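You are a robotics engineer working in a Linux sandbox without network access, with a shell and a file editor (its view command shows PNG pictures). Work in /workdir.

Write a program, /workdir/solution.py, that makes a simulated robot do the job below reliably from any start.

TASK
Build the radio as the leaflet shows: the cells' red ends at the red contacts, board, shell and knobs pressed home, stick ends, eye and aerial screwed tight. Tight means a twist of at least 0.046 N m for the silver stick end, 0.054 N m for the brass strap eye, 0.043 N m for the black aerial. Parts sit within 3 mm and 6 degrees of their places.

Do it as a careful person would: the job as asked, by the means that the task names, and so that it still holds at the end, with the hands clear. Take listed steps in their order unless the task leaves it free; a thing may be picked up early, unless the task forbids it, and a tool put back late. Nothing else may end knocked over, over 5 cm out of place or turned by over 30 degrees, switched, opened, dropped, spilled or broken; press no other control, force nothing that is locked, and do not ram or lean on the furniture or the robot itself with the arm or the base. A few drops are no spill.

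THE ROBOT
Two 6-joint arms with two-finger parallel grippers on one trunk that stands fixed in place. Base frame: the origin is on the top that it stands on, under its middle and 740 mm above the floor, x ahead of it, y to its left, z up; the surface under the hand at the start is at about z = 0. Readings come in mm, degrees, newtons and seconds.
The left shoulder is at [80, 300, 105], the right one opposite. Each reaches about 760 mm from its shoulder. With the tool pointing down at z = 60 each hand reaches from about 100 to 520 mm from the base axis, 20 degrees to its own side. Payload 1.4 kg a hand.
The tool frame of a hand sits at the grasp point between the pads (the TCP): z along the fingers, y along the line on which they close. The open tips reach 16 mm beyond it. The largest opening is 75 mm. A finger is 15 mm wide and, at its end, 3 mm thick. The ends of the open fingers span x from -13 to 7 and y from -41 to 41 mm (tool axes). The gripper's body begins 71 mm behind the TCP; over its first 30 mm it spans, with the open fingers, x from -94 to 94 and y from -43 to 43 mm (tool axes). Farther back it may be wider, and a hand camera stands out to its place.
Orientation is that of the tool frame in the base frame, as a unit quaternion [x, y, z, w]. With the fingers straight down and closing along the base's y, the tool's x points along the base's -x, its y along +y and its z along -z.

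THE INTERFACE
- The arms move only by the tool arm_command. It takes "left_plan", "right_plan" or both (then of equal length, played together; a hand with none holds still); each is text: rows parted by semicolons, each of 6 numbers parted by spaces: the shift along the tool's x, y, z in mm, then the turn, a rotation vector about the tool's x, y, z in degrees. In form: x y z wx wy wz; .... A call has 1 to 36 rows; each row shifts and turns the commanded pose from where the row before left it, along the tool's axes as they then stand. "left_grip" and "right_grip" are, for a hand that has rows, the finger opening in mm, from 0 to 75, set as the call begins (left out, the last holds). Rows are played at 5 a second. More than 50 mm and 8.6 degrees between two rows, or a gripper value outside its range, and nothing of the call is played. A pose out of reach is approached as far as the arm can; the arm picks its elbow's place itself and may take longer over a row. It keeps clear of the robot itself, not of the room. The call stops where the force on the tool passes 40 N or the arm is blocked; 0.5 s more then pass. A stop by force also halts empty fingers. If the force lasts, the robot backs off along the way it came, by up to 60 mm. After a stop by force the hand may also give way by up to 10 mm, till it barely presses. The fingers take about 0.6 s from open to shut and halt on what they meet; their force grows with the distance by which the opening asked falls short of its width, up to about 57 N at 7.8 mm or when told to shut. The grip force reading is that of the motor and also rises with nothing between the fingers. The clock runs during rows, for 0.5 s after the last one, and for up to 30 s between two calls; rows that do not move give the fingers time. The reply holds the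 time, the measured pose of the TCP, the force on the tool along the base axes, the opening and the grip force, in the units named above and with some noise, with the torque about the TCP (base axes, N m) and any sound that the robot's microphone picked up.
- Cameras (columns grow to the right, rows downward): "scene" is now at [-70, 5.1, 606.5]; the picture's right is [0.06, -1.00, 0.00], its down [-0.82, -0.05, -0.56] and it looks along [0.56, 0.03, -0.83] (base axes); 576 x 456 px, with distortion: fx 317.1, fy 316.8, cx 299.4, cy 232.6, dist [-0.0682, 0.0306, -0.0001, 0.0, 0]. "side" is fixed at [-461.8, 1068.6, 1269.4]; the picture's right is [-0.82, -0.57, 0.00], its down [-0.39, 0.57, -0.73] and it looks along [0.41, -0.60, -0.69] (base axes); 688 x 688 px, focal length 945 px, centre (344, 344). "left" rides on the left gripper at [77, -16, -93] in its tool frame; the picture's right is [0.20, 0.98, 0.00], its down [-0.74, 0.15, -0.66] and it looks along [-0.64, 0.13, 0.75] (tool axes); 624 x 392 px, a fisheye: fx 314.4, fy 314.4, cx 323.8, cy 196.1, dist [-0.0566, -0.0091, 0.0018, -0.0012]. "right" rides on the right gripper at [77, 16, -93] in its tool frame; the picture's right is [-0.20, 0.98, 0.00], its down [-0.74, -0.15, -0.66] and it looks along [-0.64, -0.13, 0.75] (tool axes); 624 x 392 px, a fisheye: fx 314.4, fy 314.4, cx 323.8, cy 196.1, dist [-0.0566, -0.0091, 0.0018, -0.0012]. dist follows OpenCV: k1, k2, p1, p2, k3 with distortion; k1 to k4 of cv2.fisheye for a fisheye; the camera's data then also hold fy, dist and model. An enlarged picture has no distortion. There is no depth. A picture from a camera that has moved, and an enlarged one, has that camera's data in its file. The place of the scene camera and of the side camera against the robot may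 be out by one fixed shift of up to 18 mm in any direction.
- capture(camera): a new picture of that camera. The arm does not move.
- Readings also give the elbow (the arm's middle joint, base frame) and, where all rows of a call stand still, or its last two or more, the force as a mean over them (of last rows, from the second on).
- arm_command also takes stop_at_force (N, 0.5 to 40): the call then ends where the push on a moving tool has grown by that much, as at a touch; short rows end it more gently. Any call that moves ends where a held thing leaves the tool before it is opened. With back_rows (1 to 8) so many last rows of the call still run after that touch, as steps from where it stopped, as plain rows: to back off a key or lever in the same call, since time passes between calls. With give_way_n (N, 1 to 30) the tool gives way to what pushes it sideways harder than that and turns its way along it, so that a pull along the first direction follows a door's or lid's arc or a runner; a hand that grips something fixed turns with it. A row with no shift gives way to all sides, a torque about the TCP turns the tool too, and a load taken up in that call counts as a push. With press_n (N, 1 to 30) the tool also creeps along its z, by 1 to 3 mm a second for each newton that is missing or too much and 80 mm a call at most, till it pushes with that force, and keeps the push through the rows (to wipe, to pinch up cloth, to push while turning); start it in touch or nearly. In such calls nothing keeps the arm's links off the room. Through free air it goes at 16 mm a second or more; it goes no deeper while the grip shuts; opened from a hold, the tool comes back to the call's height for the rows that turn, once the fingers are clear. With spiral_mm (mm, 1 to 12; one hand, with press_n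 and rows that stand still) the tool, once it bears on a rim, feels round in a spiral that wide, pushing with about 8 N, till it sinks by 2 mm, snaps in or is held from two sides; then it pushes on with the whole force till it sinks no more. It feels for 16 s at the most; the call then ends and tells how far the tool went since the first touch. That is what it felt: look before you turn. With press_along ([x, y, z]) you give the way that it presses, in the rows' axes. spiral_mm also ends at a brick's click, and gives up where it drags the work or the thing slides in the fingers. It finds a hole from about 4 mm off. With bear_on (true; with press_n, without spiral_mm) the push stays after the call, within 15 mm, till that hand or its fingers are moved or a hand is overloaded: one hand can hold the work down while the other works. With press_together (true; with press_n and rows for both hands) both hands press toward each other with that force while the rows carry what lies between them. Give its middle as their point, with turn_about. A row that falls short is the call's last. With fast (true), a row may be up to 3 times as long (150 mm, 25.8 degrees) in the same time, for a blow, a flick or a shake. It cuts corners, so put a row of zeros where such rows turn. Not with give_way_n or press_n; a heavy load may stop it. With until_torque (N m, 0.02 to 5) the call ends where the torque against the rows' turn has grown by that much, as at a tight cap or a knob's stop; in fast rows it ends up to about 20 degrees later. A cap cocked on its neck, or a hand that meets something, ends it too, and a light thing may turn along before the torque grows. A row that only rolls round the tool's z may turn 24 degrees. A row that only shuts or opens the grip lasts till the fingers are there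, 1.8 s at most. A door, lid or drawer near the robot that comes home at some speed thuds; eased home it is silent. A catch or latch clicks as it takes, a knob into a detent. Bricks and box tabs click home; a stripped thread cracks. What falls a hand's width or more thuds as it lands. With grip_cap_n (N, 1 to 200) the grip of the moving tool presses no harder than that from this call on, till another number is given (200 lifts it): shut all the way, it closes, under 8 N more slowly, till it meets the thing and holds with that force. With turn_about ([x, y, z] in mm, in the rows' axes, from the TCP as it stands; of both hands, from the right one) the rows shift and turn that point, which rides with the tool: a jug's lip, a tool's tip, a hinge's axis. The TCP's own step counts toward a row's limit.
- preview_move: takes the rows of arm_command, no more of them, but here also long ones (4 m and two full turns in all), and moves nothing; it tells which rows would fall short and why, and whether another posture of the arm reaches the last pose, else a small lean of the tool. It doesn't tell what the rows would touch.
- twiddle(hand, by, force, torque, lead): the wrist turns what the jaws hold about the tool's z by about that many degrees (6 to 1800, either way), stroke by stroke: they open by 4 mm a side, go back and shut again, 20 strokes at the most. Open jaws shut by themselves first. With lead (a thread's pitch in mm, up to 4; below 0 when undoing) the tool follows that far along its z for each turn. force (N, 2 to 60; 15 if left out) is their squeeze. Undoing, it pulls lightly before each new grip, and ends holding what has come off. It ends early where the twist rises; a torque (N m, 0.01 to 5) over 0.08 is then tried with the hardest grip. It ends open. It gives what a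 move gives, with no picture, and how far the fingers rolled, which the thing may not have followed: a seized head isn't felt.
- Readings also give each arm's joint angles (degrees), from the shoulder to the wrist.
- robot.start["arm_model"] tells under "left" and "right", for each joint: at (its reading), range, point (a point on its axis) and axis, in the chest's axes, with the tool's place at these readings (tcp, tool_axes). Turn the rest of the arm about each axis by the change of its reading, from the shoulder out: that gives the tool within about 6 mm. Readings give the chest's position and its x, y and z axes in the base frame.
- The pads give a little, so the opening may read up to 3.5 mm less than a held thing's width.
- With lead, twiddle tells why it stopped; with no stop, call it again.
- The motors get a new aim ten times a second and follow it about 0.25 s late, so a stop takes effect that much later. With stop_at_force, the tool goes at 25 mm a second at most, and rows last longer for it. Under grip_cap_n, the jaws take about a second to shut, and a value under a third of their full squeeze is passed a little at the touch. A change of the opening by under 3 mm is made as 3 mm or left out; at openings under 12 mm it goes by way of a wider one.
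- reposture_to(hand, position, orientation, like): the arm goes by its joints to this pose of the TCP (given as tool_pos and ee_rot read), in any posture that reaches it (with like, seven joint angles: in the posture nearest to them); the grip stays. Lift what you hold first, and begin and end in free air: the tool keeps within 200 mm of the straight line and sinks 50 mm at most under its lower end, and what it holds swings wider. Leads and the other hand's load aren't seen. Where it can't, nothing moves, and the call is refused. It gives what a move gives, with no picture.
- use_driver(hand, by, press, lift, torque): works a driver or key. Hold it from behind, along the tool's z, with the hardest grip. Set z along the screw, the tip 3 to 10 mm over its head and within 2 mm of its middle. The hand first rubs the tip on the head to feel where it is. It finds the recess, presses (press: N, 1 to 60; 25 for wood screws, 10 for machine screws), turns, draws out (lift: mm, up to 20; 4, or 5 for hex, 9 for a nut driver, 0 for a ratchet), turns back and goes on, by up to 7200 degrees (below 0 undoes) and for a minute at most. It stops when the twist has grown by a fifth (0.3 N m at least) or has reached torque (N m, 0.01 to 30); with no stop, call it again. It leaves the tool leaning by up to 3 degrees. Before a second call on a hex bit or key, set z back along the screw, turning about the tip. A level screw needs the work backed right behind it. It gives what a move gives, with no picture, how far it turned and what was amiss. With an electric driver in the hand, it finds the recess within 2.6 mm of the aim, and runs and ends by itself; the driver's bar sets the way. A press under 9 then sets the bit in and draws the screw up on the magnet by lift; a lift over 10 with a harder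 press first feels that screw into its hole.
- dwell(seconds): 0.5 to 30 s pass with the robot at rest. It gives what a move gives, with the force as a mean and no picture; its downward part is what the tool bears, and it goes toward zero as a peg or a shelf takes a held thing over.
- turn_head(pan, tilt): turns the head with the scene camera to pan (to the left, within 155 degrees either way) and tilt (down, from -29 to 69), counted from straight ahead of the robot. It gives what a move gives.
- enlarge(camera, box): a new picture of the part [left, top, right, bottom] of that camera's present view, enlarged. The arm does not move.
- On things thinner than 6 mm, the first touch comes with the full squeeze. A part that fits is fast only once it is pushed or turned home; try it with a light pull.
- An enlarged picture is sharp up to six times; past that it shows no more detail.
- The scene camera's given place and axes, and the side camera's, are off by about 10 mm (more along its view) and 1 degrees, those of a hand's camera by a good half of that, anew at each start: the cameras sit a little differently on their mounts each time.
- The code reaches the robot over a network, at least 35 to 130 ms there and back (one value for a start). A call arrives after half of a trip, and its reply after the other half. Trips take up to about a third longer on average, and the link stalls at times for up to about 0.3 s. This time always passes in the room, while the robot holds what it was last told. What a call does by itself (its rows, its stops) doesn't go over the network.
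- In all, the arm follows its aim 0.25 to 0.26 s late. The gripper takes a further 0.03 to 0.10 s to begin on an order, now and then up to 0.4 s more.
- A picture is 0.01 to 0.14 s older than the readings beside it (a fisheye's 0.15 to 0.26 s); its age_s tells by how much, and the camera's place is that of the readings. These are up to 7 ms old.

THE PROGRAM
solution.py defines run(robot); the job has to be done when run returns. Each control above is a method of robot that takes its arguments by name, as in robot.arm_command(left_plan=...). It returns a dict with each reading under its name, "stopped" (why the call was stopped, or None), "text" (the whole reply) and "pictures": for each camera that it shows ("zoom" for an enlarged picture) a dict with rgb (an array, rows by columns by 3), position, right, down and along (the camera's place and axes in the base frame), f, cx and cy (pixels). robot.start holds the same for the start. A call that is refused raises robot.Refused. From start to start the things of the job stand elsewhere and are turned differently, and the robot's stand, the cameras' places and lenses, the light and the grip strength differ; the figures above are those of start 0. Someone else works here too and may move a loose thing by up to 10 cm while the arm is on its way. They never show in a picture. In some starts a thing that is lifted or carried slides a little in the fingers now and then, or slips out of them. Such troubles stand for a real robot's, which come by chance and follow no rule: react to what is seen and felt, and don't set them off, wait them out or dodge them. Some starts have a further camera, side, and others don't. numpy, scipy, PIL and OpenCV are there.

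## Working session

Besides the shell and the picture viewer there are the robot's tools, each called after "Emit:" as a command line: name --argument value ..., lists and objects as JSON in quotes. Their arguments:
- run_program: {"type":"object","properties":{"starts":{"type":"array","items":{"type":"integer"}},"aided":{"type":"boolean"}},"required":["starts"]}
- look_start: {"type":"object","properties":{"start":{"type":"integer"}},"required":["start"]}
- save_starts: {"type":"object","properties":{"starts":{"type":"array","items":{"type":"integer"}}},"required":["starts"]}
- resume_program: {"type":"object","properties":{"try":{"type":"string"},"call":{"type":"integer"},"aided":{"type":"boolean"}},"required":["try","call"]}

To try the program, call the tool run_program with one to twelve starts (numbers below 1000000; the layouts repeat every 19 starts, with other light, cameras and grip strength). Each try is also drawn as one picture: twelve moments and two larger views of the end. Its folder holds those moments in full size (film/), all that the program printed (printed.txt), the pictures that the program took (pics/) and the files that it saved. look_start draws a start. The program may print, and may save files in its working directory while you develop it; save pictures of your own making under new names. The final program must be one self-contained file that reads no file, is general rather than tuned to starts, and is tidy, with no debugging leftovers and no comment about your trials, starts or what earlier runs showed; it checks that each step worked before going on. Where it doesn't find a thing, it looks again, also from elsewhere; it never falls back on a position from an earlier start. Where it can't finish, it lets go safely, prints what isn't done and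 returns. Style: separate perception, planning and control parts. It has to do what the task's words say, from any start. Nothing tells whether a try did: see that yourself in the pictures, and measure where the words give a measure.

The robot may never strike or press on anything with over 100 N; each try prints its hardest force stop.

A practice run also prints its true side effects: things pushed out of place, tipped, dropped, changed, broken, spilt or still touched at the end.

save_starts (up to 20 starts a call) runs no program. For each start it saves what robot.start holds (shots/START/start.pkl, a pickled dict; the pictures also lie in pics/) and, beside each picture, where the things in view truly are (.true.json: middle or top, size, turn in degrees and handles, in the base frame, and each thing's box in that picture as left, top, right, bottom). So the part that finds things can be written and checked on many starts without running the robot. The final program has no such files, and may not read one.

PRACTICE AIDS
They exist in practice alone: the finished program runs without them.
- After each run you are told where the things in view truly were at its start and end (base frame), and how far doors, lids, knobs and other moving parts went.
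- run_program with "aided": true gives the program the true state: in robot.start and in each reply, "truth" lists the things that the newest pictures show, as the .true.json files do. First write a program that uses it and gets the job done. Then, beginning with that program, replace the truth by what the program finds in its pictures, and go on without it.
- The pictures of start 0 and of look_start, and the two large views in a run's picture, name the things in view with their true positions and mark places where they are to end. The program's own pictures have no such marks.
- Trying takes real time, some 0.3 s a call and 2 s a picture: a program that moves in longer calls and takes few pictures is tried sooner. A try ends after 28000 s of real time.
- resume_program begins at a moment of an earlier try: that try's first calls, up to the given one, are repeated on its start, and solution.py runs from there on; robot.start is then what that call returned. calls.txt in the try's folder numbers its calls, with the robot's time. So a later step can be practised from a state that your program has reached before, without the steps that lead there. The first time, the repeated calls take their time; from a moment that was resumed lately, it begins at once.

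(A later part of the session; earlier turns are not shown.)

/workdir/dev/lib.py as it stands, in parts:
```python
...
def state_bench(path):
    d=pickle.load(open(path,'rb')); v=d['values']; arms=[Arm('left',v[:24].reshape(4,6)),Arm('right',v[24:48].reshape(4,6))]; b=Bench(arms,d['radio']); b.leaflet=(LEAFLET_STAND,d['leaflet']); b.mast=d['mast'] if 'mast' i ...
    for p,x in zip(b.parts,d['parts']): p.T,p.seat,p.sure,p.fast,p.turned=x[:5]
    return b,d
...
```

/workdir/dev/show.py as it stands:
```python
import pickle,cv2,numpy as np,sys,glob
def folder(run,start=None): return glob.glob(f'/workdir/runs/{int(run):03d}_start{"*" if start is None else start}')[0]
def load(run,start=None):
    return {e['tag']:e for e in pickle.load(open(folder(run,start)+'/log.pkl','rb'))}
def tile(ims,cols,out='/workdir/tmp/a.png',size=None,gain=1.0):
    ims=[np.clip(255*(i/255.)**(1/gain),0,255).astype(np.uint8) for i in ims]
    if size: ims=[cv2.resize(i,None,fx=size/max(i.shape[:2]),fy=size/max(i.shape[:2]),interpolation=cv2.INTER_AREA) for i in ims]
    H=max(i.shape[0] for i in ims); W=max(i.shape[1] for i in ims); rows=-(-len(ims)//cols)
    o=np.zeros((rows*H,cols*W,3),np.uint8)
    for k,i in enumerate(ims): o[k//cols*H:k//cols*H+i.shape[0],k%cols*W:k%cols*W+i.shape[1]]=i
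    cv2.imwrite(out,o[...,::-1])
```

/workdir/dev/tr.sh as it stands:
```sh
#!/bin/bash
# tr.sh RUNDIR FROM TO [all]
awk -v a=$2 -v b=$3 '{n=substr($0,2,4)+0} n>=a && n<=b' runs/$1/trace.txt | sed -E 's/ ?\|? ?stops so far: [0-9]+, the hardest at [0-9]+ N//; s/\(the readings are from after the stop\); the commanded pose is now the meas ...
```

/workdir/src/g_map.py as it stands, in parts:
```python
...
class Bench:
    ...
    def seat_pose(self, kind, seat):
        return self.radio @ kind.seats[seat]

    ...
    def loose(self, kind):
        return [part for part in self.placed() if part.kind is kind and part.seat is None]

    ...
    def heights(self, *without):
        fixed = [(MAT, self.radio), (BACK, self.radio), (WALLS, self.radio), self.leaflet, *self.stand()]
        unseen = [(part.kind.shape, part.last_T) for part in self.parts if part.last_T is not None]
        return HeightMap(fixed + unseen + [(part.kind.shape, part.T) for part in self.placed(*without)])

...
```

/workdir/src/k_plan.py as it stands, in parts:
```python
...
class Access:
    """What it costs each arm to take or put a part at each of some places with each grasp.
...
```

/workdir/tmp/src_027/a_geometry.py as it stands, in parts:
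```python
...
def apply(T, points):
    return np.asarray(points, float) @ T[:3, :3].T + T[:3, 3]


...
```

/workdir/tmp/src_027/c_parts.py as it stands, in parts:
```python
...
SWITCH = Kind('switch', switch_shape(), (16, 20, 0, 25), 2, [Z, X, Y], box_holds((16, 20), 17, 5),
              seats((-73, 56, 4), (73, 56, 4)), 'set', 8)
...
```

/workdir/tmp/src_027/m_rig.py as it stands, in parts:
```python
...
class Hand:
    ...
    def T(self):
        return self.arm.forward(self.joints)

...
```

```bash
cd /workdir && W=210 dev/tr.sh 027_start117 660 738 | grep -v "radio seen" | head -60;  W=210 dev/tr.sh 027_start117 951 1060 | grep -v "radio seen\|MISS\|held " | head -30; W=210 dev/tr.sh 027_start117 350 396 | grep -v "radio seen\|MISS\|held " | tail -30
```

```text
[ 661 1076.7] . l arm_com 1 {'grip_cap_n': 45.0, 'left_grip': 0.0} [238.86 475.05 27.87] F [0.1, 2.1, 1.5] w 14.8 44.1 
[ 662 1076.7] held strap eye 0.62 moved [-0.31 -0.02 -0.21] [ 0.34 -0.1 0.04] vs truth [-0.4 0.6 -0.1]
[ 663 1078.4] set_down 0
[ 665 1084.3] held strap eye 0.63 moved [-0. 0.1 -0. ] [ 0.14 -0.06 0.04] vs truth [-1.1 -0.4 -1.2]
[ 667 1087.6] . l arm_com 5 {'stop_at_force': 15} [280.36 462.35 26.48] F [-0.6, -0.1, 1.8] w 14.8 44.3 
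[ 669 1090.7] line_up strap eye 0
[ 669 1090.7] leg left slant 0 last True cost 5.4 take [290. 468. 27.] put [260. 192. 64.] q [-35. 14. 112. 53. 93. -4.]
[ 671 1093.7] saw strap eye 0.64 [288.7 467.9 20.3] up [0. 0. 1.] vs truth [-0. -0.6 -0.7]
[ 671 1093.7] leg left slant 0 last True cost 2.4 take [289. 468. 27.] put [260. 192. 64.] q [-35. 14. 112. 53. 93. -4.]
[ 671 1093.7] take strap eye
[ 673 1098.5] . l arm_com 9 {'stop_at_force': 15} [288.8 467.7 27.29] F [-0.7, 0.0, 0.6] w 25.8 0.1 
[ 675 1100.7] . l arm_com 1 {'grip_cap_n': 45.0, 'left_grip': 0.0} [289.27 467.52 25.47] F [-0.4, 0.0, 1.8] w 14.8 46.0 
[ 676 1100.7] held strap eye 0.71 moved [-0.33 0.27 -0. ] [ 0.17 -0.18 -0.08] vs truth [-0.9 -0.1 -0.6]
[ 677 1102.4] insert 0
[ 677 1102.4] carry_over 0
[ 678 1106.8] aim 0
[ 679 1106.8] held strap eye 0.67 moved [-0.01 -0.05 0.08] [ 0.03 0.06 -0.07] vs truth [0.2 0. 0. ]
[ 679 1106.8] MISS strap eye [ 2.4 0.28 33.1 ] [ 0.33 0.43 -0. ]
[ 680 1109.4] . l arm_com 7 {'stop_at_force': 15} [259.1 193.14 73.97] F [-0.2, 0.7, 0.7] w 14.8 46.3 
[ 681 1109.4] held strap eye 0.66 moved [-0. 0.01 0.03] [ 0.08 0.01 -0.07] vs truth [ 0.3 -0.3 -0.3]
[ 681 1109.4] MISS strap eye [ 0.62 0.81 11.34] [ 0.11 0.08 -0. ]
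[ 684 1111.7] held strap eye 0.65 moved [-0. -0. -0.01] [ 0.04 0.02 -0.06] vs truth [-0.3 -0.6 -0.3]
[ 684 1111.7] MISS strap eye [ 1.92 -0.64 10.61] [-0.04 -0.23 0. ]
[ 686 1113.2] held strap eye 0.65 moved [-0. -0.01 -0. ] [ 0.02 0.03 -0.07] vs truth [-0.1 -0.9 -0.6]
[ 686 1113.2] MISS strap eye [ 0.92 -0.83 10.86] [-0.13 -0.1 0. ]
[ 686 1113.2] enter
[ 687 1116.0] . l arm_com 10 {'stop_at_force': 6} [258.92 191.31 65.57] F [-1.3, 1.6, -0.5] w 14.8 46.2 stopped in row 9 (left hand): the force on the tool changed by as much as was asked; the commanded pose no
[ 688 1116.0] held strap eye 0.64 moved [0.03 0.03 0.01] [-0.13 0.12 -0.08] vs truth [ 0.2 -0.2 0.1]
[ 688 1116.0] MISS strap eye [ 0.84 -0.29 2.6 ] [ 0.35 0.56 -0. ]
[ 688 1116.0] fasten 0
[ 688 1116.0] start_thread
[ 689 1119.9] . l arm_com 14 {'until_torque': 0.14, 'press_n': 4} [258.67 191.47 64.84] F [-0.7, -0.9, 4.2] M [-0.09, 0.07, 0.04] roll -112.6 w 14.8 46.3 
[ 689 1119.9] twist 111 False
[ 690 1121.8] . l arm_com 6 {'press_n': 1.5} [258.76 191.56 64.84] F [-0.4, -1.6, 4.5] w 14.8 45.9 
[ 691 1122.7] tighten strap eye
[ 693 1131.0] . l arm_com 1 {'grip_cap_n': 60.0, 'left_grip': 0.0} [258.5 191.88 64.89] F [0.5, -0.6, 0.5] w 14.5 51.2 
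[ 694 1137.8] . l arm_com 31 {'until_torque': 0.14} [258.88 191. 64.85] F [0.4, -0.8, -1.5] M [-0.09, -0.11, 0.03] roll -112.0 w 14.5 51.1 
[ 694 1137.8] twist 247 False
[ 697 1146.8] . l arm_com 1 {'grip_cap_n': 60.0, 'left_grip': 0.0} [258.59 190.84 64.92] F [-0.3, -0.5, -0.2] w 14.8 50.7 
[ 698 1153.5] . l arm_com 31 {'until_torque': 0.14} [259.29 190.95 64.65] F [2.0, -2.2, -3.7] M [-0.03, -0.01, 0.01] roll -112.1 w 14.8 51.0 
[ 698 1153.5] twist 247 False
[ 701 1162.5] . l arm_com 1 {'grip_cap_n': 60.0, 'left_grip': 0.0} [258.41 191.58 65.7 ] F [1.6, -0.1, 0.3] w 14.7 51.2 
[ 702 1169.3] . l arm_com 31 {'until_torque': 0.14} [258.56 190.95 64.86] F [-0.9, -2.3, 2.2] M [-0.01, -0.1, 0.02] roll -112.6 w 14.7 51.1 
[ 702 1169.3] twist 247 False
[ 705 1178.2] . l arm_com 1 {'grip_cap_n': 60.0, 'left_grip': 0.0} [258.58 190.38 65.4 ] F [2.0, -0.1, 0.2] w 14.8 51.2 
[ 706 1185.3] . l arm_com 31 {'until_torque': 0.14} [259.47 190.75 64.74] F [-0.7, 2.1, -0.1] M [-0.02, 0.0, -0.09] roll -88.7 w 14.8 51.1 stopped in row 29 (left hand): the torque grew by the amount asked; the
[ 706 1185.3] twist 225 True
[ 709 1193.9] . l arm_com 1 {'grip_cap_n': 60.0, 'left_grip': 0.0} [258.57 190.47 65.27] F [0.6, 0.6, 0.7] w 14.8 50.8 
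[ 710 1194.8] . l arm_com 31 {'until_torque': 0.14} [258.51 190.04 65.26] F [1.2, 0.0, -0.5] M [-0.01, 0.0, -0.11] roll 110.5 w 14.8 50.5 stopped in row 2 (left hand): the torque grew by the amount asked; the c
[ 710 1194.8] twist 3 True
[ 712 1197.6] STEP knob 0
[ 712 1197.6] leg left slant 0 last True cost 1.3 take [260. 327. 28.] put [325. 237. 66.] q [-18. -9. 136. 52. 92. 59.]
[ 712 1197.6] leg None
[ 712 1197.6] line_up knob 0
[ 712 1197.6] leg left slant 0 last True cost 1.3 take [260. 327. 28.] put [325. 237. 66.] q [-18. -9. 136. 52. 92. 59.]
[ 714 1203.8] saw knob 0.74 [260.3 326.5 16. ] up [-0. 0. 1.] vs truth [ 0.1 -0.9 0. ]
[ 714 1203.8] leg left slant 0 last True cost -1.7 take [260. 326. 28.] put [325. 237. 66.] q [-18. -9. 135. 52. 93. 59.]
[ 714 1203.8] take knob
[ 716 1208.4] . l arm_com 9 {'stop_at_force': 15} [260.52 326.67 28.49] F [1.5, 0.6, 1.2] w 26.8 0.0 
[ 719 1211.5] . l arm_com 1 {'grip_cap_n': 45.0, 'left_grip': 0.0} [260.72 325.43 27.76] F [-0.7, -0.1, 0.8] w 15.8 41.1 
[ 951 1450.3] found [('knob', [565.0, 32.0, 9.0]), ('stick end', [311.0, -241.0, 6.0])] LOST []
[ 952 1450.3] hunt
[ 952 1450.3] STEP knob 1
[ 952 1450.3] line_up knob 1
[ 952 1450.3] leg None
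[ 952 1450.3] make_way knob False
[ 955 1474.6] . r dwell 2 {'seconds': 1} [ 330.3 -251.81 470.64] F [0.5, -0.1, -0.1] w 40.9 0.1 
[ 956 1474.6] saw knob 0.34 [537. 22.3 9.8] up [0.98 0.01 0.18] vs truth [ 210. -213.8 -44.2]
[ 956 1474.6] leg None
[ 956 1474.6] make_way knob False
[ 956 1474.6] SETBACK make_way no hand can get the knob to its seat
[ 956 1474.6] SETBACK line_up no hand can get the knob to its seat
[ 956 1474.6] FAILED knob no hand can get the knob to its seat
[ 956 1474.6] recover 1
[ 956 1474.6] survey
[ 990 1484.7] found [('knob', [566.0, 31.0, 8.0]), ('stick end', [311.0, -241.0, 6.0])] LOST []
[ 991 1484.7] hunt
[ 991 1484.7] STEP knob 1
[ 991 1484.7] line_up knob 1
[ 991 1484.7] leg None
[ 991 1484.7] make_way knob False
[ 994 1511.1] . r dwell 2 {'seconds': 1} [ 330.3 -251.7 470.64] F [1.0, -0.1, 0.3] w 40.9 0.1 
[ 995 1511.1] saw knob 0.32 [539.1 24.3 8.8] up [0.98 0.18 0.04] vs truth [ 212.1 -211.9 -45.2]
[ 995 1511.1] leg None
[ 995 1511.1] make_way knob False
[ 995 1511.1] SETBACK make_way no hand can get the knob to its seat
[ 995 1511.1] SETBACK line_up no hand can get the knob to its seat
[ 995 1511.1] FAILED knob no hand can get the knob to its seat
[ 995 1511.1] recover 1
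[ 995 1511.1] survey
[ 370 511.2] enter
[ 371 513.8] . r arm_com 12 {'stop_at_force': 7} [274.11 137.25 45.28] F [1.8, 2.7, 0.4] w 40.9 44.9 stopped in row 7 (right hand): the force on the tool changed by as much as was asked; the commanded pose now 
[ 372 515.6] . r arm_com 6 {'stop_at_force': 11} [273.64 136.46 40.08] F [1.8, 4.9, 5.7] w 40.9 44.6 
[ 373 515.6] fasten 0
[ 375 518.9] check blue gimbal
[ 376 518.9] seated blue gimbal [-0.08 -0.46 0.43 0.91] 0.81 seat vs truth [ 0. 1. -0.4]
[ 376 518.9] STEP switch 0
[ 376 518.9] leg None
[ 376 518.9] leg None
[ 376 518.9] line_up switch 0
[ 376 518.9] leg None
[ 376 518.9] make_way switch False
[ 378 531.6] saw switch 0.76 [301.4 -31.2 31.9] up [0. 0. 1.] vs truth [-1.7 0.3 -0.1]
[ 378 531.6] leg None
[ 378 531.6] make_way switch False
[ 378 531.6] line_up aerial 0
[ 378 531.6] leg left slant 0 last False cost 24.6 take [410. 43. 29.] put [360. 400. 27.] q [34. 43. 67. 68. 92. 51.]
[ 381 547.5] saw aerial 0.68 [411.7 43.2 48.1] up [0.02 0.01 1. ] vs truth [0.8 0.4 0.1]
[ 381 547.5] leg left slant 0 last False cost 24.6 take [412. 43. 28.] put [360. 400. 27.] q [ 43. 44. 67. 68. 93. -45.]
[ 383 553.3] saw aerial 0.63 [411. 42.5 48.3] up [-0. -0.02 1. ] vs truth [ 0.1 -0.3 0.3]
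[ 383 553.3] leg left slant 0 last False cost 19.5 take [411. 42. 28.] put [360. 400. 27.] q [ 43. 43. 67. 67. 91. -46.]
[ 383 553.3] take aerial
[ 385 557.9] . l arm_com 9 {'stop_at_force': 15} [411.87 40.87 31.11] F [0.5, 0.1, 0.1] w 24.1 0.1 
[ 387 560.0] . l arm_com 1 {'grip_cap_n': 45.0, 'left_grip': 0.0} [411.35 42.92 27.71] F [-2.7, 1.8, -0.4] w 12.8 45.6 
[ 389 561.7] set_down 0
[ 393 569.9] . l arm_com 5 {'stop_at_force': 15} [360.22 400.97 27.22] F [2.3, 0.4, 6.7] w 12.8 46.0 
[ 395 572.7] leg None
[ 395 572.7] make_way switch False
[ 395 572.7] line_up stick end 0
[ 395 572.7] leg right slant 90m last False cost 60.4 take [393. -97. 27.] put [ 178. -118. 27.] q [29. 42. 70. 74. 91. 15.]
```

```bash
cd /workdir && cat src/g_map.py; cat dev/lib.py | head -80
```

```text
# ======================================================================
# Perception: what stands where
# ======================================================================

CLEARLY_SEEN, VERIFIED, FOUND = 0.62, 0.46, 0.38  # scores of a sighting


class HeightMap:
    """The height of whatever stands on the table, in cells of a millimetre."""

    ORIGIN, SIZE = np.array([-150, -700]), (1000, 1550)
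    MARGINS = (1, 3, 6, 12, 18, 24)

    def __init__(self, things):
        """things lists (shape, pose) pairs."""
        self.heights = np.zeros(self.SIZE, np.float32)
        solids = [apply(T, corners) for shape, T in things for corners in shape.solids]
        for corners in sorted(solids, key=lambda c: c[:, 2].max()):
            outline = cv2.convexHull(np.round(16 * (corners[:, :2] - self.ORIGIN)[:, ::-1]).astype(np.int32))
            cv2.fillConvexPoly(self.heights, outline, float(corners[:, 2].max()), shift=4)

    @staticmethod
    def _disc(radius):
        return cv2.getStructuringElement(cv2.MORPH_ELLIPSE, (2 * radius + 1,) * 2)

    def _widened(self):
        layers = [self.heights]
        for growth in np.diff(np.r_[0, self.MARGINS]):
            layers.append(cv2.dilate(layers[-1], self._disc(growth)))
        return np.array(layers[1:])

    def _narrowed(self):
        return cv2.erode(self.heights, self._disc(2))

    def _cells(self, points):
        return tuple(np.clip((points[..., k] - self.ORIGIN[k] + 0.5).astype(int), 0, self.SIZE[k] - 1) for k in (0, 1))

    def height(self, points, level):
        """The greatest height within the margin of this level around each point."""
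        return self._widened[(np.minimum(level, len(self.MARGINS) - 1), *self._cells(points))]

    def floor(self, points):
        """The height of what is wide enough to carry a part at these points."""
        return self._narrowed[self._cells(points)]


@dataclass(eq=False)
class Part:
    kind: Kind
    T: np.ndarray = None  # None while it is in a hand or its place is unknown
    seat: int = None      # which of its kind's seats it has been put on
    sure: bool = True     # false until a hand's camera has seen how it lies
    fast: bool = False    # it is on its seat, and pressed home or screwed tight if it has to be
    turned: float = 0.0   # degrees by which it has been screwed on
    last_T: np.ndarray = None  # where it was lost from sight; that place is kept clear until it is found

    def lose(self):
        self.T, self.last_T = None, self.T

    def loosen(self):
        self.seat, self.fast, self.sure, self.turned = None, False, False, 0.0


class Bench:
    """The table with the arms, the radio, the leaflet and the parts."""

    def __init__(self, arms, radio):
        self.arms, self.radio = arms, radio
        self.mast = np.eye(4)
        self.leaflet = (leaflet_shape(760)[1], radio @ LEAFLET_PLACE)  # until it is found, wherever it might stand
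        self.parts = [Part(kind) for kind in LEAFLET_ORDER for _ in kind.seats]
        self.misses = []     # (kind, point) wherever a close look has not found what was expected
        self.reserved = []   # points near which nothing is to be set down
        self.last_seen = []  # the point at which a part was last lost from sight, if any

    def seat_pose(self, kind, seat):
        return self.radio @ kind.seats[seat]

    def placed(self, *without):
        return [part for part in self.parts if part.T is not None and part not in without]

    def loose(self, kind):
        return [part for part in self.placed() if part.kind is kind and part.seat is None]

    def move_frame(self, change):
        """Moves the fixed things, all of which were placed by the radio."""
        self.radio, self.mast = change @ self.radio, change @ self.mast
        self.leaflet = self.leaflet[0], change @ self.leaflet[1]

    def stand(self):
        """What the robot itself has standing on the table."""
        return [(MAST, self.mast)] + [(ARM_FOOT, pose(arm.base * (1, 1, 0))) for arm in self.arms]

    def heights(self, *without):
        fixed = [(MAT, self.radio), (BACK, self.radio), (WALLS, self.radio), self.leaflet, *self.stand()]
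        unseen = [(part.kind.shape, part.last_T) for part in self.parts if part.last_T is not None]
        return HeightMap(fixed + unseen + [(part.kind.shape, part.T) for part in self.placed(*without)])

    def ground(self, kind):
        """The heights of what a loose part of this kind can rest on."""
        if kind is FRONT:
            return HeightMap([(MAT, self.radio), (PERCH, self.radio)])
        seated = [(part.kind.shape, part.T) for part in self.placed() if part.seat is not None]
        return HeightMap([(MAT, self.radio), (BACK, self.radio)] + seated)

    def hiders(self, picture, point, radius, without=None):
        """What may stand between a picture's camera and a ball around this point."""
        def in_the_way(centre, size):
            sight = point - picture.eye
            along = np.clip((centre - picture.eye) @ sight / (sight @ sight), 0, 1)
            return norm(picture.eye + along * sight - centre) < size + radius
        things = [(part.kind.shape, part.T, 1.0) for part in self.placed(without)
                  if in_the_way(apply(part.T, part.kind.middle), part.kind.radius)]
        if without is not BACK and in_the_way(self.radio[:3, 3], 120):
            things.append((BACK, self.radio, 1.0))
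        if apply(inverse(self.leaflet[1]), point)[1] > -radius:
            things.append((*self.leaflet, 1.0))
        return things + picture.hiders

    def on_table(self, points):
        """For each point: is it on the part of the table where loose things can lie?"""
        x, y = apply(inverse(self.radio), points)[..., :2].T
        return (np.abs(x) < 600) & (y < 330) & (points[..., 0] > 30)

    def likely_places(self, pictures, kind):
        """Points at which the pictures have a patch that could be a part of this kind, the most telling first."""
        known = [(BACK, self.radio), (JIG, self.radio), self.leaflet] + [(part.kind.shape, part.T) for part in self.placed()]
        places = []
        for picture in pictures:
            pixels, strengths = colour_patches(picture, kind, known, self.stand() + [h[:2] for h in picture.hiders])
            points = picture.at_height(pixels, MAT_TOP + 10)
            places += [place for place, fine in zip(zip(strengths, points), self.on_table(points)) if fine]
        chosen = []
        for _, point in sorted(places, key=lambda place: -place[0]):
            if all(norm(point - other) > 0.7 * kind.radius for other in chosen):
                chosen.append(point)
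        return chosen

    def sight(self, picture, part, near, reach):
        """The best reading of a picture as this part, resting within reach of a point."""
        kind, ground = part.kind, self.ground(part.kind)
        hiders = self.hiders(picture, near, kind.radius, without=part)
        others = [(other.kind.shape, other.T) for other in self.placed(part)]
        sighting = locate(picture, kind, near, reach, ground, hiders, others)
        sighting.score *= min(1, share_in_view(picture, kind.shape, sighting.T, hiders) / 0.7)
        centre = apply(sighting.T, kind.middle)
        alike = np.reshape([apply(other.T, kind.middle) for other in self.placed(part) if other.kind is kind], (-1, 3))
        in_line = norm(np.cross(alike - centre, unit(centre - picture.eye))) < kind.holds[0].width / 2
        if in_line.any() or norm(centre - near) > reach + kind.radius + 30:
            sighting.score = 0.0
        return sighting

    def confirm(self, view):
        """Forgets the places of those loose parts that are no longer seen there. view(point, radius) takes a picture."""
        for part in [part for part in self.placed() if part.seat is None]:
            kind, centre = part.kind, apply(part.T, part.kind.middle)
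            picture = view(centre, 2 * kind.radius + 15)
            if share_in_view(picture, kind.shape, part.T, self.hiders(picture, centre, kind.radius, part)) > 0.5:
                sighting = self.sight(picture, part, centre, kind.radius / 2)
                if sighting.score < FOUND:
                    part.lose()
                elif norm(apply(sighting.T, kind.middle) - centre) > 5:
                    part.T, part.sure = sighting.T, False

    def search(self, view, overviews):
        """Finds the parts whose places are unknown, and returns those that it has seen but faintly.

        view(point, radius) takes a closer picture.
        """
        tried, faint = {}, []
        for count, least in ((2, CLEARLY_SEEN), (5, CLEARLY_SEEN), (14, FOUND)):
            for part in sorted(self.lost(), key=lambda part: SEARCH_ORDER.index(part.kind)):
                kind, best = part.kind, Sighting(None, least)
                for point in self.likely_places(overviews, kind)[:count]:
                    key = (kind, *np.round(point))
                    if key not in tried:
                        tried[key] = self.sight(view(point, 2 * kind.radius + 15), part, point, kind.radius / 2)
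                    if tried[key].score > best.score and self.has_room(kind, tried[key].T):
                        best = tried[key]
                    if best.score > CLEARLY_SEEN:
                        break
                if best.T is not None:
                    part.T, part.last_T, part.sure = best.T, None, False
                    faint += [part] * int(best.score < CLEARLY_SEEN)
        return faint

    def lost(self):
        return [part for part in self.parts if part.T is None]

    def miss(self, part):
        centre = apply(part.T, part.kind.middle)
        part.lose()
        self.misses.append((part.kind, centre))
        self.last_seen = [centre]

    def has_room(self, kind, T, without=None):
        """Can a part of this kind be at pose T, where no other is and where it has not been missed before?"""
        centre = apply(T, kind.middle)
        if any(missed is kind and norm(point - centre) < 12 for missed, point in self.misses):
            return False
        return all(part.kind.shape.distance(apply(inverse(part.T), centre[None]))[0] > 3 for part in self.placed(without))
import glob,sys,os
sys.path.insert(0,'/workdir/dev')
for _f in sorted(glob.glob('/workdir/src/*.py')): exec(compile(open(_f).read(),_f,'exec'))
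from show import load,tile
np.set_printoptions(precision=2,suppress=True,linewidth=170)
def overlay(pic,items,gain=1.4,up=1,hiders=()):
    im=np.clip(255*(pic.rgb/255.)**(1/gain),0,255).astype(np.uint8)
    if up!=1: im=cv2.resize(im,None,fx=up,fy=up,interpolation=cv2.INTER_CUBIC)
    for k,(sh,T) in enumerate(items):
        o=Outline(pic,sh,T,hiders,limit=9000)
        for p in o.pixels: cv2.circle(im,tuple(np.round(((p+.5)*up-.5)*16).astype(int)),10,[(255,0,255),(0,255,255),(255,255,0),(255,0,0)][k%4],-1,cv2.LINE_AA,4)
    return im
def rectify(pic,T,z,half=(100,90),res=8,centre=(0,0)):
    u=np.arange(-half[0]*res,half[0]*res)/res+centre[0]; v=-np.arange(-half[1]*res,half[1]*res)/res+centre[1]
    U,V=np.meshgrid(u,v); px=pic.project(apply(T,np.stack([U,V,U*0+z],-1)))
    return pic.sample(pic.rgb,px)
def grid(im,half,res,centre=(0,0),step=10,gain=1.5):
    im=np.clip(255*(im/255.)**(1/gain),0,255).astype(np.uint8); o=im.copy()
    for a in range(-200,201,step):
        x=int((a-centre[0]+half[0])*res); y=int((half[1]-a+centre[1])*res)
        cv2.line(o,(x,0),(x,9999),(255,255,0),1); cv2.line(o,(0,y),(9999,y),(255,255,0),1)
    o=cv2.addWeighted(im,.75,o,.25,0)
    for a in range(-200,201,step):
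        x=int((a-centre[0]+half[0])*res); y=int((half[1]-a+centre[1])*res)
        cv2.putText(o,str(a),(x+1,12),0,.4,(255,255,255)); cv2.putText(o,str(a),(1,y-2),0,.4,(255,255,255))
    return o
def bundle(pics,poses,model,p,free,hiders=None,group=None,reaches=(2,1.5,1,.7,.5),sig=1.0,prior=None,verbose=True,args=None,priors=None,exp=None):
    """joint fit of shape parameters and one pose per picture"""
    p=dict(p); p0=dict(p); poses=list(poses); n=len(free); exp=exp or list(poses); args=args or [()]*len(pics); group=group or list(range(len(pics)))
    for reach in reaches:
        M={a:(model(p,*a),[model({**p,k:p[k]+1e-3},*a) for k in free]) for a in set(args)}
        outs=[]; S=[]
        for i,pic in enumerate(pics):
            sh,pert=M[args[i]]; T=poses[group[i]]; o=Outline(pic,sh,T,hiders[i] if hiders else (),limit=3000).search(reach); eye=apply(inverse(T),pic.eye); outs.append(o)
            base=sh.edges_from(eye)[0]; D=[]
            for q in pert:
                e=q.edges_from(eye)[0]; D.append((e-base)[o.chosen]/1e-3 if e.shape==base.shape else 0*o.points)
            S.append(np.array(D))
        dp=np.zeros(n); P0=[o.points.copy() for o in outs]
        for spread in reach*np.array([.5,.35,.25,.2,.15,.15]):
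            N=n+6*len(poses); H=np.zeros((N,N)); g=np.zeros(N)
            H[:n,:n]=np.eye(n)/sig**2; g[:n]=-(np.array([p[k]-p0[k] for k in free])+dp)/sig**2
            for i,o in enumerate(outs):
                Si=S[i]; o.points=P0[i]+np.tensordot(dp,Si,1); i=group[i]; m,J=o.misses(poses[i]); v=o.votes(m,spread); v/=v.sum(1,keepdims=True)+.25; v*=(o.spacing/5/o.blur(max(spread/2,.12))**2)[:,None]
                JJ=np.c_[np.einsum('knj,nj->nk',Si,J[:,:3]),J]; ix=np.r_[np.arange(n),n+6*i+np.arange(6)]
                H[np.ix_(ix,ix)]+=(JJ.T*v.sum(1))@JJ; g[ix]+=JJ.T@(v*m).sum(1)
                Pr=(priors[i] if priors else belief(exp[i],*(prior or (8,4))))/group.count(i); H[np.ix_(ix[n:],ix[n:])]+=Pr; g[ix[n:]]-=Pr@step_between(exp[i],poses[i])
            d=np.linalg.solve(H,g); dp+=d[:n]; poses=[stepped(T,d[n+6*i:n+6*i+6]) for i,T in enumerate(poses)]
        for k,v in zip(free,dp): p[k]+=v
    sd=np.sqrt(np.diag(np.linalg.inv(H)))[:n]
    if verbose:
        print('  '.join(f'{k}={p[k]:.2f}({s:.2f})' for k,s in zip(free,sd)))
        print('support',np.array([o.votes(o.misses(T)[0],.25).max(1).mean() for o,T in zip(outs,[poses[g] for g in group])]))
    return p,poses
def kind_named(name): return [k for k in LEAFLET_ORDER if k.name in name][0]
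def crop(pic,items,size=300,gain=1.4,pad=.58,centre=None,r=None,hiders=()):
    if centre is None:
        px=pic.project(apply(items[0][1],items[0][0].corners())); c=(px.min(0)+px.max(0))/2; r=np.ptp(px,axis=0).max()*pad
    else: c=pic.project(centre); r=r*pic.scale(centre)
    k=size/2/r; im=np.clip(255*(pic.rgb/255.)**(1/gain),0,255).astype(np.uint8)
    out=cv2.warpAffine(im,np.array([[k,0,size/2-k*c[0]],[0,k,size/2-k*c[1]]]),(size,size),flags=cv2.INTER_CUBIC)
    for j,(sh,T) in enumerate(items):
        o=Outline(pic,sh,T,hiders,limit=9000)
        for p in (o.pixels-c)*k+size/2: cv2.circle(out,tuple(np.round(p*16).astype(int)),7,[(255,0,255),(0,255,255),(255,255,0)][j%3],-1,cv2.LINE_AA,4)
    return out
def label(im,text):
    for i,t in enumerate(text.split('\n')): cv2.putText(im,t,(2,12+13*i),0,.42,(0,0,0),3); cv2.putText(im,t,(2,12+13*i),0,.42,(255,255,0))
    return im

import pickle
def kept(path):
    d=pickle.load(open(path,'rb')); rgb=cv2.imdecode(d['jpg'],1); pic=Picture(dict(rgb=rgb,f=d['f'],cx=d['centre'][0],cy=d['centre'][1]),d['T']); pic.tool=d['tool']; pic.read=d['read']; d['pic']=pic
    return d
def bench_of(d):
    b=Bench([Arm('left'),Arm('right')],d['radio'])
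    for p,(n,T,s) in zip(b.parts,d['parts']): p.T,p.seat=T,s
    return b
def kept_hand(f):
    d=kept(f); side=0 if norm(d['tool'][:3,3]-Arm('left').forward(d['read'])[:3,3])<40 else 1
    d['pic'].hiders=[(finger_shape(round(2*d['widths'][side])/2),d['tool'],-.4)]; d['bench']=bench_of(d); return d
```

```bash
cd /workdir && export PYTHONPATH=$PYTHONPATH:/workdir/dev OMP_NUM_THREADS=1 OPENBLAS_NUM_THREADS=1 && sed -n 80,140p dev/lib.py | cut -c1-260; ls runs/027_start117/state; grep -E " (found|faint) " runs/027_start117/trace.txt | cut -c1-700 | head -8; cat > tmp/y1.py <<'E'
exec(open('/workdir/dev/lib.py').read())
for n in ('0376','0424','0472','0484'):
    b,d=state_bench(f'runs/027_start117/state/{n}.pkl')
    print(n)
    for p in b.parts:
        if p.seat is None: print('  ',p.kind.name,None if p.T is None else (apply(p.T,p.kind.middle).round(),p.T[2,:3].round(2),p.sure))
    for p in b.loose(SWITCH):
        for s in (0,1):
            h=b.heights(p)
            so=Access(b.arms,SWITCH,[p.T],h,'take'); go=Access(b.arms,SWITCH,[b.seat_pose(SWITCH,s)],h,'seat')
            print('   seat',s,'take',so.costs.min(axis=2),'seat',go.costs.min(axis=2), b.seat_pose(SWITCH,s)[:3,3])
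E
python tmp/y1.py 2>&1 | cut -c1-200
```

```text
    d['pic'].hiders=[(finger_shape(round(2*d['widths'][side])/2),d['tool'],-.4)]; d['bench']=bench_of(d); return d
def scene_log(run,s):
    from show import folder
    f=folder(run,s); L=pickle.load(open(f+'/log.pkl','rb')); d=pickle.load(open(sorted(glob.glob(f+'/state/*.pkl'))[0],'rb'))
    v=d['values']; arms=[Arm('left',v[:24].reshape(4,6)),Arm('right',v[24:48].reshape(4,6))]; b=Bench(arms,d['radio']); b.leaflet=(LEAFLET_STAND,d['leaflet']); b.mast=d['mast'] if 'mast' in d else pose(inverse(d['to_true'])[:3,3]*(1,1,0)) if d.get('to_true') i
    for p,x in zip(b.parts,d['parts']): p.T,p.seat,p.sure=x
    pics=[]
    for e in L['pics'][L['n']:]:
        p=Picture(dict(rgb=cv2.imdecode(e['jpg'],1),f=e['f'],cx=e['centre'][0],cy=e['centre'][1]),e['T'],[(a.shape(q),np.eye(4),0.) for a,q in zip(arms,e['q'])]); p.point,p.radius=e['point'],e['radius']; pics.append(p)
    return b,pics
def state_bench(path):
    d=pickle.load(open(path,'rb')); v=d['values']; arms=[Arm('left',v[:24].reshape(4,6)),Arm('right',v[24:48].reshape(4,6))]; b=Bench(arms,d['radio']); b.leaflet=(LEAFLET_STAND,d['leaflet']); b.mast=d['mast'] if 'mast' in d else pose(inverse(d['to_true'])[:3,3
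    for p,x in zip(b.parts,d['parts']): p.T,p.seat,p.sure,p.fast,p.turned=x[:5]
    return b,d
def run_pic(run,n,cam,hiders=()):
    import json
    j=json.load(open(f'/workdir/runs/{run}/pics/{n:03d}_zoom.json')); j['rgb']=cv2.imread(f'/workdir/runs/{run}/pics/{n:03d}_zoom.png')[...,::-1].copy()
    return Picture(j,cam,list(hiders))
def survey_pics(run):
    """the bench after the first survey of a run, and that survey's pictures"""
    import json
    b,d=state_bench(sorted(glob.glob(f'/workdir/runs/{run}/state/*.pkl'))[0]); ns=sorted(int(f.split('/')[-1].split('_')[0]) for f in glob.glob(f'/workdir/runs/{run}/pics/*_zoom.json'))
    sc=[json.load(open(f'/workdir/runs/{run}/pics/{n:03d}_zoom.json'))['position'][2]>520 for n in ns[:140]]; runs_=[list(g) for k,g in itertools.groupby(zip(ns,sc),key=lambda x:x[1]) if k]
    qs=[np.array([-20,-35,95,45,90,100.]),np.array([0,-35,95,45,90,100.])]
    return b,d,[run_pic(run,n,d['cam'],[(a.shape(q),np.eye(4),0.) for a,q in zip(b.arms,qs)]) for n,_ in runs_[1]]
def fail_case(name):
    exec(open('/workdir/dev/truth.py').read(),globals())
    d=pickle.load(open(f'/workdir/tmp/fail/{name}.pkl','rb')); b=real_bench(d['L'])
    for p,(T,s) in zip(b.parts,d['parts']): p.T,p.seat=T,s
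    part=b.parts[d['k']]; return b,part,b.seat_pose(part.kind,d['i'])
def map_image(b,part,half=170,size=300):
    h=b.heights().heights; c=apply(part.T,part.kind.middle); im=cv2.applyColorMap(np.clip(h*2.5,0,255).astype(np.uint8),cv2.COLORMAP_TURBO)[...,::-1].copy()
    o=(c[:2]-HeightMap.ORIGIN).astype(int); a=(apply(part.T,part.kind.middle+30*Z)[:2]-HeightMap.ORIGIN).astype(int); cv2.line(im,tuple(o[::-1].tolist()),tuple(a[::-1].tolist()),(255,255,255),2)
    im=cv2.getRectSubPix(im,(2*half,2*half),(float(o[1]),float(o[0])))[::-1,::-1]; return cv2.resize(im,(size,size))
0115.pkl
0185.pkl
0207.pkl
0239.pkl
0286.pkl
0326.pkl
0347.pkl
0376.pkl
0424.pkl
0436.pkl
0448.pkl
0460.pkl
0472.pkl
0484.pkl
0515.pkl
0572.pkl
0628.pkl
0636.pkl
0712.pkl
0734.pkl
0752.pkl
0796.pkl
0835.pkl
0874.pkl
0913.pkl
0952.pkl
0991.pkl
1030.pkl
1068.pkl
1162.pkl
1252.pkl
1360.pkl
[ 115  122.8]  found [('main board', [256.0, -30.0, 15.0]), ('cell', [206.0, 42.0, 17.0]), ('cell', [255.0, 42.0, 17.0]), ('radio module', [173.0, -164.0, 30.0]), ('display', [178.0, -42.0, 22.0]), ('red gimbal', [397.0, 94.0, 32.0]), ('blue gimbal', [401.0, -184.0, 32.0]), ('switch', [303.0, -32.0, 32.0]), ('switch', [177.0, -260.0, 10.0]), ('front shell', [341.0, 540.0, 21.0]), ('strap eye', [382.0, 340.0, 16.0]), ('knob', [260.0, 327.0, 16.0]), ('knob', [317.0, 259.0, 23.0]), ('stick end', [311.0, -241.0, 6.0]), ('stick end', [396.0, -96.0, 14.0]), ('aerial', [410.0, 43.0, 49.0])] LOST []
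[ 795 1311.0]   found [('knob', [566.0, 31.0, 8.0]), ('stick end', [311.0, -241.0, 6.0])] LOST []
[ 834 1345.5]   found [('knob', [566.0, 31.0, 8.0]), ('stick end', [311.0, -241.0, 6.0])] LOST []
[ 873 1380.5]   found [('knob', [566.0, 31.0, 8.0]), ('stick end', [311.0, -241.0, 6.0])] LOST []
[ 912 1414.6]   found [('knob', [566.0, 31.0, 8.0]), ('stick end', [311.0, -241.0, 6.0])] LOST []
[ 951 1450.3]   found [('knob', [565.0, 32.0, 9.0]), ('stick end', [311.0, -241.0, 6.0])] LOST []
[ 990 1484.7]   found [('knob', [566.0, 31.0, 8.0]), ('stick end', [311.0, -241.0, 6.0])] LOST []
[1029 1522.0]   found [('knob', [569.0, 82.0, 9.0]), ('stick end', [311.0, -241.0, 6.0])] LOST []
0376
   switch (array([303., -32.,  32.]), array([ 0., -0.,  1.]), False)
   switch (array([ 177., -260.,   10.]), array([0.02, 1.  , 0.  ]), False)
   front shell (array([341., 540.,  21.]), array([ 0., -0.,  1.]), False)
   strap eye (array([382., 340.,  16.]), array([-0.01,  1.  ,  0.  ]), False)
   knob (array([260., 327.,  16.]), array([0., 0., 1.]), False)
   knob (array([317., 259.,  23.]), array([ 1., -0.,  0.]), False)
   stick end (array([ 311., -241.,    6.]), array([1., 0., 0.]), False)
   stick end (array([396., -96.,  14.]), array([ 1.,  0., -0.]), False)
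   aerial (array([410.,  43.,  49.]), array([ 0.01, -0.  ,  1.  ]), False)
   seat 0 take [[0.18 0.27]] seat [[inf inf]] [326.31 265.56  12.  ]
   seat 1 take [[0.18 0.27]] seat [[2.8 inf]] [326.7  119.56  12.  ]
   seat 0 take [[15.84  3.47]] seat [[inf inf]] [326.31 265.56  12.  ]
   seat 1 take [[15.84  3.47]] seat [[2.8 inf]] [326.7  119.56  12.  ]
0424
   switch (array([301., -31.,  32.]), array([0., 0., 1.]), False)
   switch (array([ 177., -260.,   10.]), array([0.02, 1.  , 0.  ]), False)
   front shell (array([341., 540.,  21.]), array([ 0., -0.,  1.]), False)
   strap eye (array([382., 340.,  16.]), array([-0.01,  1.  ,  0.  ]), False)
   knob (array([260., 327.,  16.]), array([0., 0., 1.]), False)
   knob (array([317., 259.,  23.]), array([ 1., -0.,  0.]), False)
   stick end (array([ 311., -241.,    6.]), array([1., 0., 0.]), False)
   stick end (array([ 179., -119.,   14.]), array([ 1.,  0., -0.]), True)
   aerial (array([360., 400.,  48.]), array([-0.,  0.,  1.]), True)
   seat 0 take [[0.18 0.26]] seat [[inf inf]] [326.31 265.56  12.  ]
   seat 1 take [[0.18 0.26]] seat [[2.8 inf]] [326.7  119.56  12.  ]
   seat 0 take [[ inf 3.47]] seat [[inf inf]] [326.31 265.56  12.  ]
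   seat 1 take [[ inf 3.47]] seat [[2.8 inf]] [326.7  119.56  12.  ]
0472
   switch (array([302., -32.,  32.]), array([0., 0., 1.]), False)
   switch (array([ 177., -260.,   10.]), array([0.02, 1.  , 0.  ]), False)
   front shell (array([341., 540.,  21.]), array([ 0., -0.,  1.]), False)
   strap eye (array([382., 340.,  16.]), array([-0.01,  1.  ,  0.  ]), False)
   knob (array([260., 327.,  16.]), array([0., 0., 1.]), False)
   knob (array([316., 259.,  23.]), array([ 1.,  0., -0.]), False)
   stick end (array([ 311., -241.,    6.]), array([1., 0., 0.]), False)
   stick end (array([ 179., -119.,   14.]), array([ 1.,  0., -0.]), True)
   aerial (array([360., 400.,  48.]), array([-0.,  0.,  1.]), True)
   seat 0 take [[0.23 0.25]] seat [[inf inf]] [326.31 265.56  12.  ]
   seat 1 take [[0.23 0.25]] seat [[2.8 inf]] [326.7  119.56  12.  ]
   seat 0 take [[ inf 3.47]] seat [[inf inf]] [326.31 265.56  12.  ]
   seat 1 take [[ inf 3.47]] seat [[2.8 inf]] [326.7  119.56  12.  ]
0484
   switch (array([302., -32.,  32.]), array([0., 0., 1.]), False)
   switch (array([ 177., -260.,   10.]), array([0.02, 1.  , 0.  ]), False)
   front shell (array([341., 540.,  21.]), array([ 0., -0.,  1.]), False)
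   strap eye (array([382., 340.,  16.]), array([-0.01,  1.  ,  0.  ]), False)
   knob (array([260., 327.,  16.]), array([0., 0., 1.]), False)
   knob (array([321., 251.,  21.]), array([ 1.  , -0.  , -0.01]), False)
   stick end (array([ 311., -241.,    6.]), array([1., 0., 0.]), False)
   stick end (array([ 179., -119.,   14.]), array([ 1.,  0., -0.]), True)
   aerial (array([360., 400.,  48.]), array([-0.,  0.,  1.]), True)
   seat 0 take [[0.23 0.26]] seat [[7.11  inf]] [326.31 265.56  12.  ]
   seat 1 take [[0.23 0.26]] seat [[2.8 inf]] [326.7  119.56  12.  ]
   seat 0 take [[ inf 3.47]] seat [[7.11  inf]] [326.31 265.56  12.  ]
   seat 1 take [[ inf 3.47]] seat [[2.8 inf]] [326.7  119.56  12.  ]
```

View /workdir/runs/027_start115/film.png

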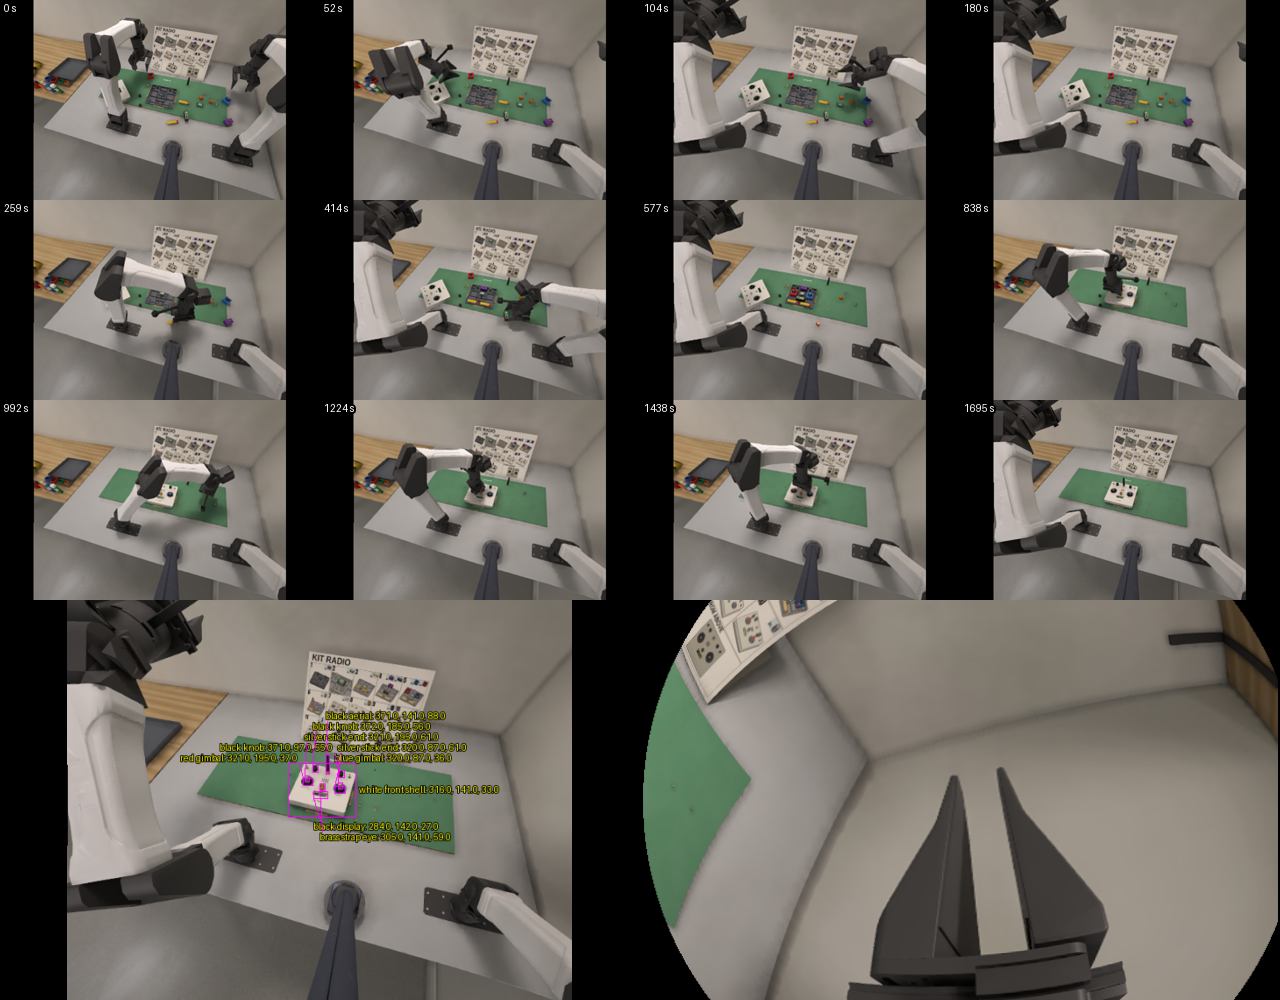

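```bash
cd /workdir && grep -E "seated |radio seen" runs/027_start115/trace.txt | sed 's/  */ /g' | awk 'NR%6==0' | cut -c1-150 | head -50; W=200 dev/tr.sh 027_start115 585 625 | head -30
```

```text
[ 156 269.7] radio seen off by [-1.36 -1.65 0.29] [ 0. 0.07 -0.37] 
[ 173 285.5] radio seen off by [-0.46 -0.76 0.3 ] [0.11 0.11 0. ] 
[ 195 311.1] radio seen off by [-0.71 -0.78 -0.25] [ 0.06 0.24 -0.03] 
[ 231 386.9] radio seen off by [-0.81 -1.25 -0.88] [-0.22 0.15 -0.14] 
[ 254 432.0] radio seen off by [-0.22 0.71 1.05] [-0.08 0.1 -0.03] 
[ 271 449.6] seated display [ 0.47 0.08 -0.09 1.23] 0.84 seat vs truth [-0. 0. -0.1]
[ 296 490.6] radio seen off by [-0.74 -0.92 -0.57] [-0.09 -0.01 -0. ] 
[ 316 525.6] radio seen off by [ 0.26 -0.21 0.92] [0.03 0.17 0.03] 
[ 356 600.6] radio seen off by [-0.16 -1.14 -0.21] [ 0.18 0.07 -0. ] 
[ 376 634.2] radio seen off by [ 0.72 -1.22 0.6 ] [-0.03 0.06 -0.13] 
[ 393 649.0] radio seen off by [-0.4 -0.14 0.62] [-0.08 0.15 0.01] 
[ 404 666.0] seated cell [ 0.04 -0.24 -1.06 1.2 ] 0.84 seat vs truth [1. 0.8 0.5]
[ 407 666.0] seated display [-0.01 0.04 0.67 0.84] 0.86 seat vs truth [-0. 0. -0.1]
[ 410 666.0] seated switch [-0.01 -0.23 0.26 1.22] 0.84 seat vs truth [1. 0. 0.1]
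[ 430 698.4] radio seen off by [-0.39 0.73 -0.28] [-0.03 -0.03 -1.2 ] 
[ 455 721.1] radio seen off by [-1.31 0.46 0.2 ] [-0.03 0.06 -1.15] 
[ 505 804.1] radio seen off by [-0.74 -0.23 0.13] [-0.11 0.2 -0.37] 
[ 570 952.4] radio seen off by [ 0.01 -0.21 -0.64] [-0.15 0.07 -0.59] 
[ 587 970.3] radio seen off by [-1.21 -2.72 -0.7 ] [-0.3 0.05 -1.04] 
[ 654 1098.0] radio seen off by [ 0.43 -1.15 0.03] [-0.49 0.02 -0.84] 
[ 673 1117.9] radio seen off by [ 1.18 -0.59 0.62] [-0.3 0.13 -1.2 ] 
[ 693 1135.6] radio seen off by [ 1.21 -0.35 0.88] [-0.36 0.12 -1.21] 
[ 786 1378.7] radio seen off by [-2.28 -0.96 0.73] [-0.11 0.11 -1.52] 
[ 802 1395.1] radio seen off by [-1.65 -0.46 0.61] [-0.01 0.16 -1.3 ] 
[ 881 1591.3] radio seen off by [ 0.28 -0.61 0.07] [ 0.45 -0.27 -1.37] 
[ 585 967.9] . l arm_com 12 {'stop_at_force': 6} [386.28 94.21 72.42] F [-3.0, 1.6, -1.0] w 16.0 41.5 stopped in row 8 (left hand): the force on the tool changed by as much as was asked; the commanded
[ 586 970.3] . l arm_com 9 {'stop_at_force': 7} [388.31 93.97 64.59] F [-0.7, -0.6, 1.2] w 16.0 41.2 stopped in row 9 (left hand): the force on the tool changed by as much as was asked; the commanded 
[ 587 970.3] held knob 0.84 moved [0. 0. 0.03] [-0.13 0. 0. ] vs truth [-0.7 -0.8 -3.5]
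[ 587 970.3] radio seen off by [-1.21 -2.72 -0.7 ] [-0.3 0.05 -1.04] 
[ 587 970.3] MISS knob [ 0.11 1.74 -0.77] [ 0.12 0.2 -0. ]
[ 587 970.3] fasten 1
[ 587 970.3] press_home
[ 588 972.5] . l arm_com 6 {'press_n': 10} [387.69 93.32 63.18] F [1.1, 0.4, 10.6] w 16.0 40.9 
[ 589 974.3] . l arm_com 6 {'press_n': 16} [387.4 93.55 61.37] F [2.4, 2.5, 17.0] w 16.0 41.7 heard: snap
[ 590 976.1] . l arm_com 6 {'press_n': 1.5} [387.8 93.4 62.72] F [2.4, -0.5, 7.2] w 16.0 41.0 
[ 592 978.9] STEP stick end 0
[ 592 978.9] leg left slant 52 last False cost 32.7 take [ 412. -137. 27.] put [263. 477. 33.] q [ 55. 51. 59. 46. 112. 31.]
[ 592 978.9] leg right slant 52 last False cost 34.1 take [ 343. -212. 27.] put [261. -65. 33.] q [ 22. -12. 144. 17. 102. 16.]
[ 592 978.9] line_up stick end 0
[ 592 978.9] leg left slant 52 last False cost 32.7 take [ 412. -137. 27.] put [263. 477. 33.] q [ 55. 51. 59. 46. 112. 31.]
[ 594 992.4] saw stick end 0.63 [ 416.6 -140.4 13.6] up [1. 0. 0.01] vs truth [-6.5 0.8 -0.4]
[ 594 992.4] leg left slant 52 last False cost 33.7 take [ 405. -137. 26.] put [263. 477. 33.] q [ 55. 50. 61. 46. 112. 32.]
[ 596 997.2] saw stick end 0.66 [ 415.9 -141.8 13.6] up [1. 0. 0.01] vs truth [-7.2 -0.6 -0.4]
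[ 596 997.2] leg left slant 52 last False cost 31.7 take [ 405. -139. 26.] put [263. 477. 33.] q [ 55. 51. 61. 46. 112. 32.]
[ 596 997.2] take stick end
[ 598 1003.6] . l arm_com 9 {'stop_at_force': 15} [ 405.21 -137.7 27.87] F [-2.0, 3.0, -0.6] w 22.1 0.1 
[ 600 1005.8] . l arm_com 1 {'grip_cap_n': 45.0, 'left_grip': 0.0} [ 404.61 -139.57 28.1 ] F [-1.7, -0.8, 4.3] w 0.0 0.0 
[ 601 1006.8] SETBACK take the fingers did not close on the stick end
[ 601 1006.8] FAILED stick end the fingers did not close on the stick end
[ 601 1006.8] recover 0
[ 602 1008.6] survey
[ 607 1017.8] STEP stick end 0
[ 607 1017.8] leg right slant 52 last False cost 34.2 take [ 414. -132. 27.] put [261. -65. 33.] q [ 33. 14. 116. 28. 116. 41.]
[ 607 1017.8] leg right slant 52 last False cost 34.1 take [ 343. -212. 27.] put [261. -65. 33.] q [ 22. -12. 144. 17. 102. 16.]
[ 607 1017.8] line_up stick end 0
```

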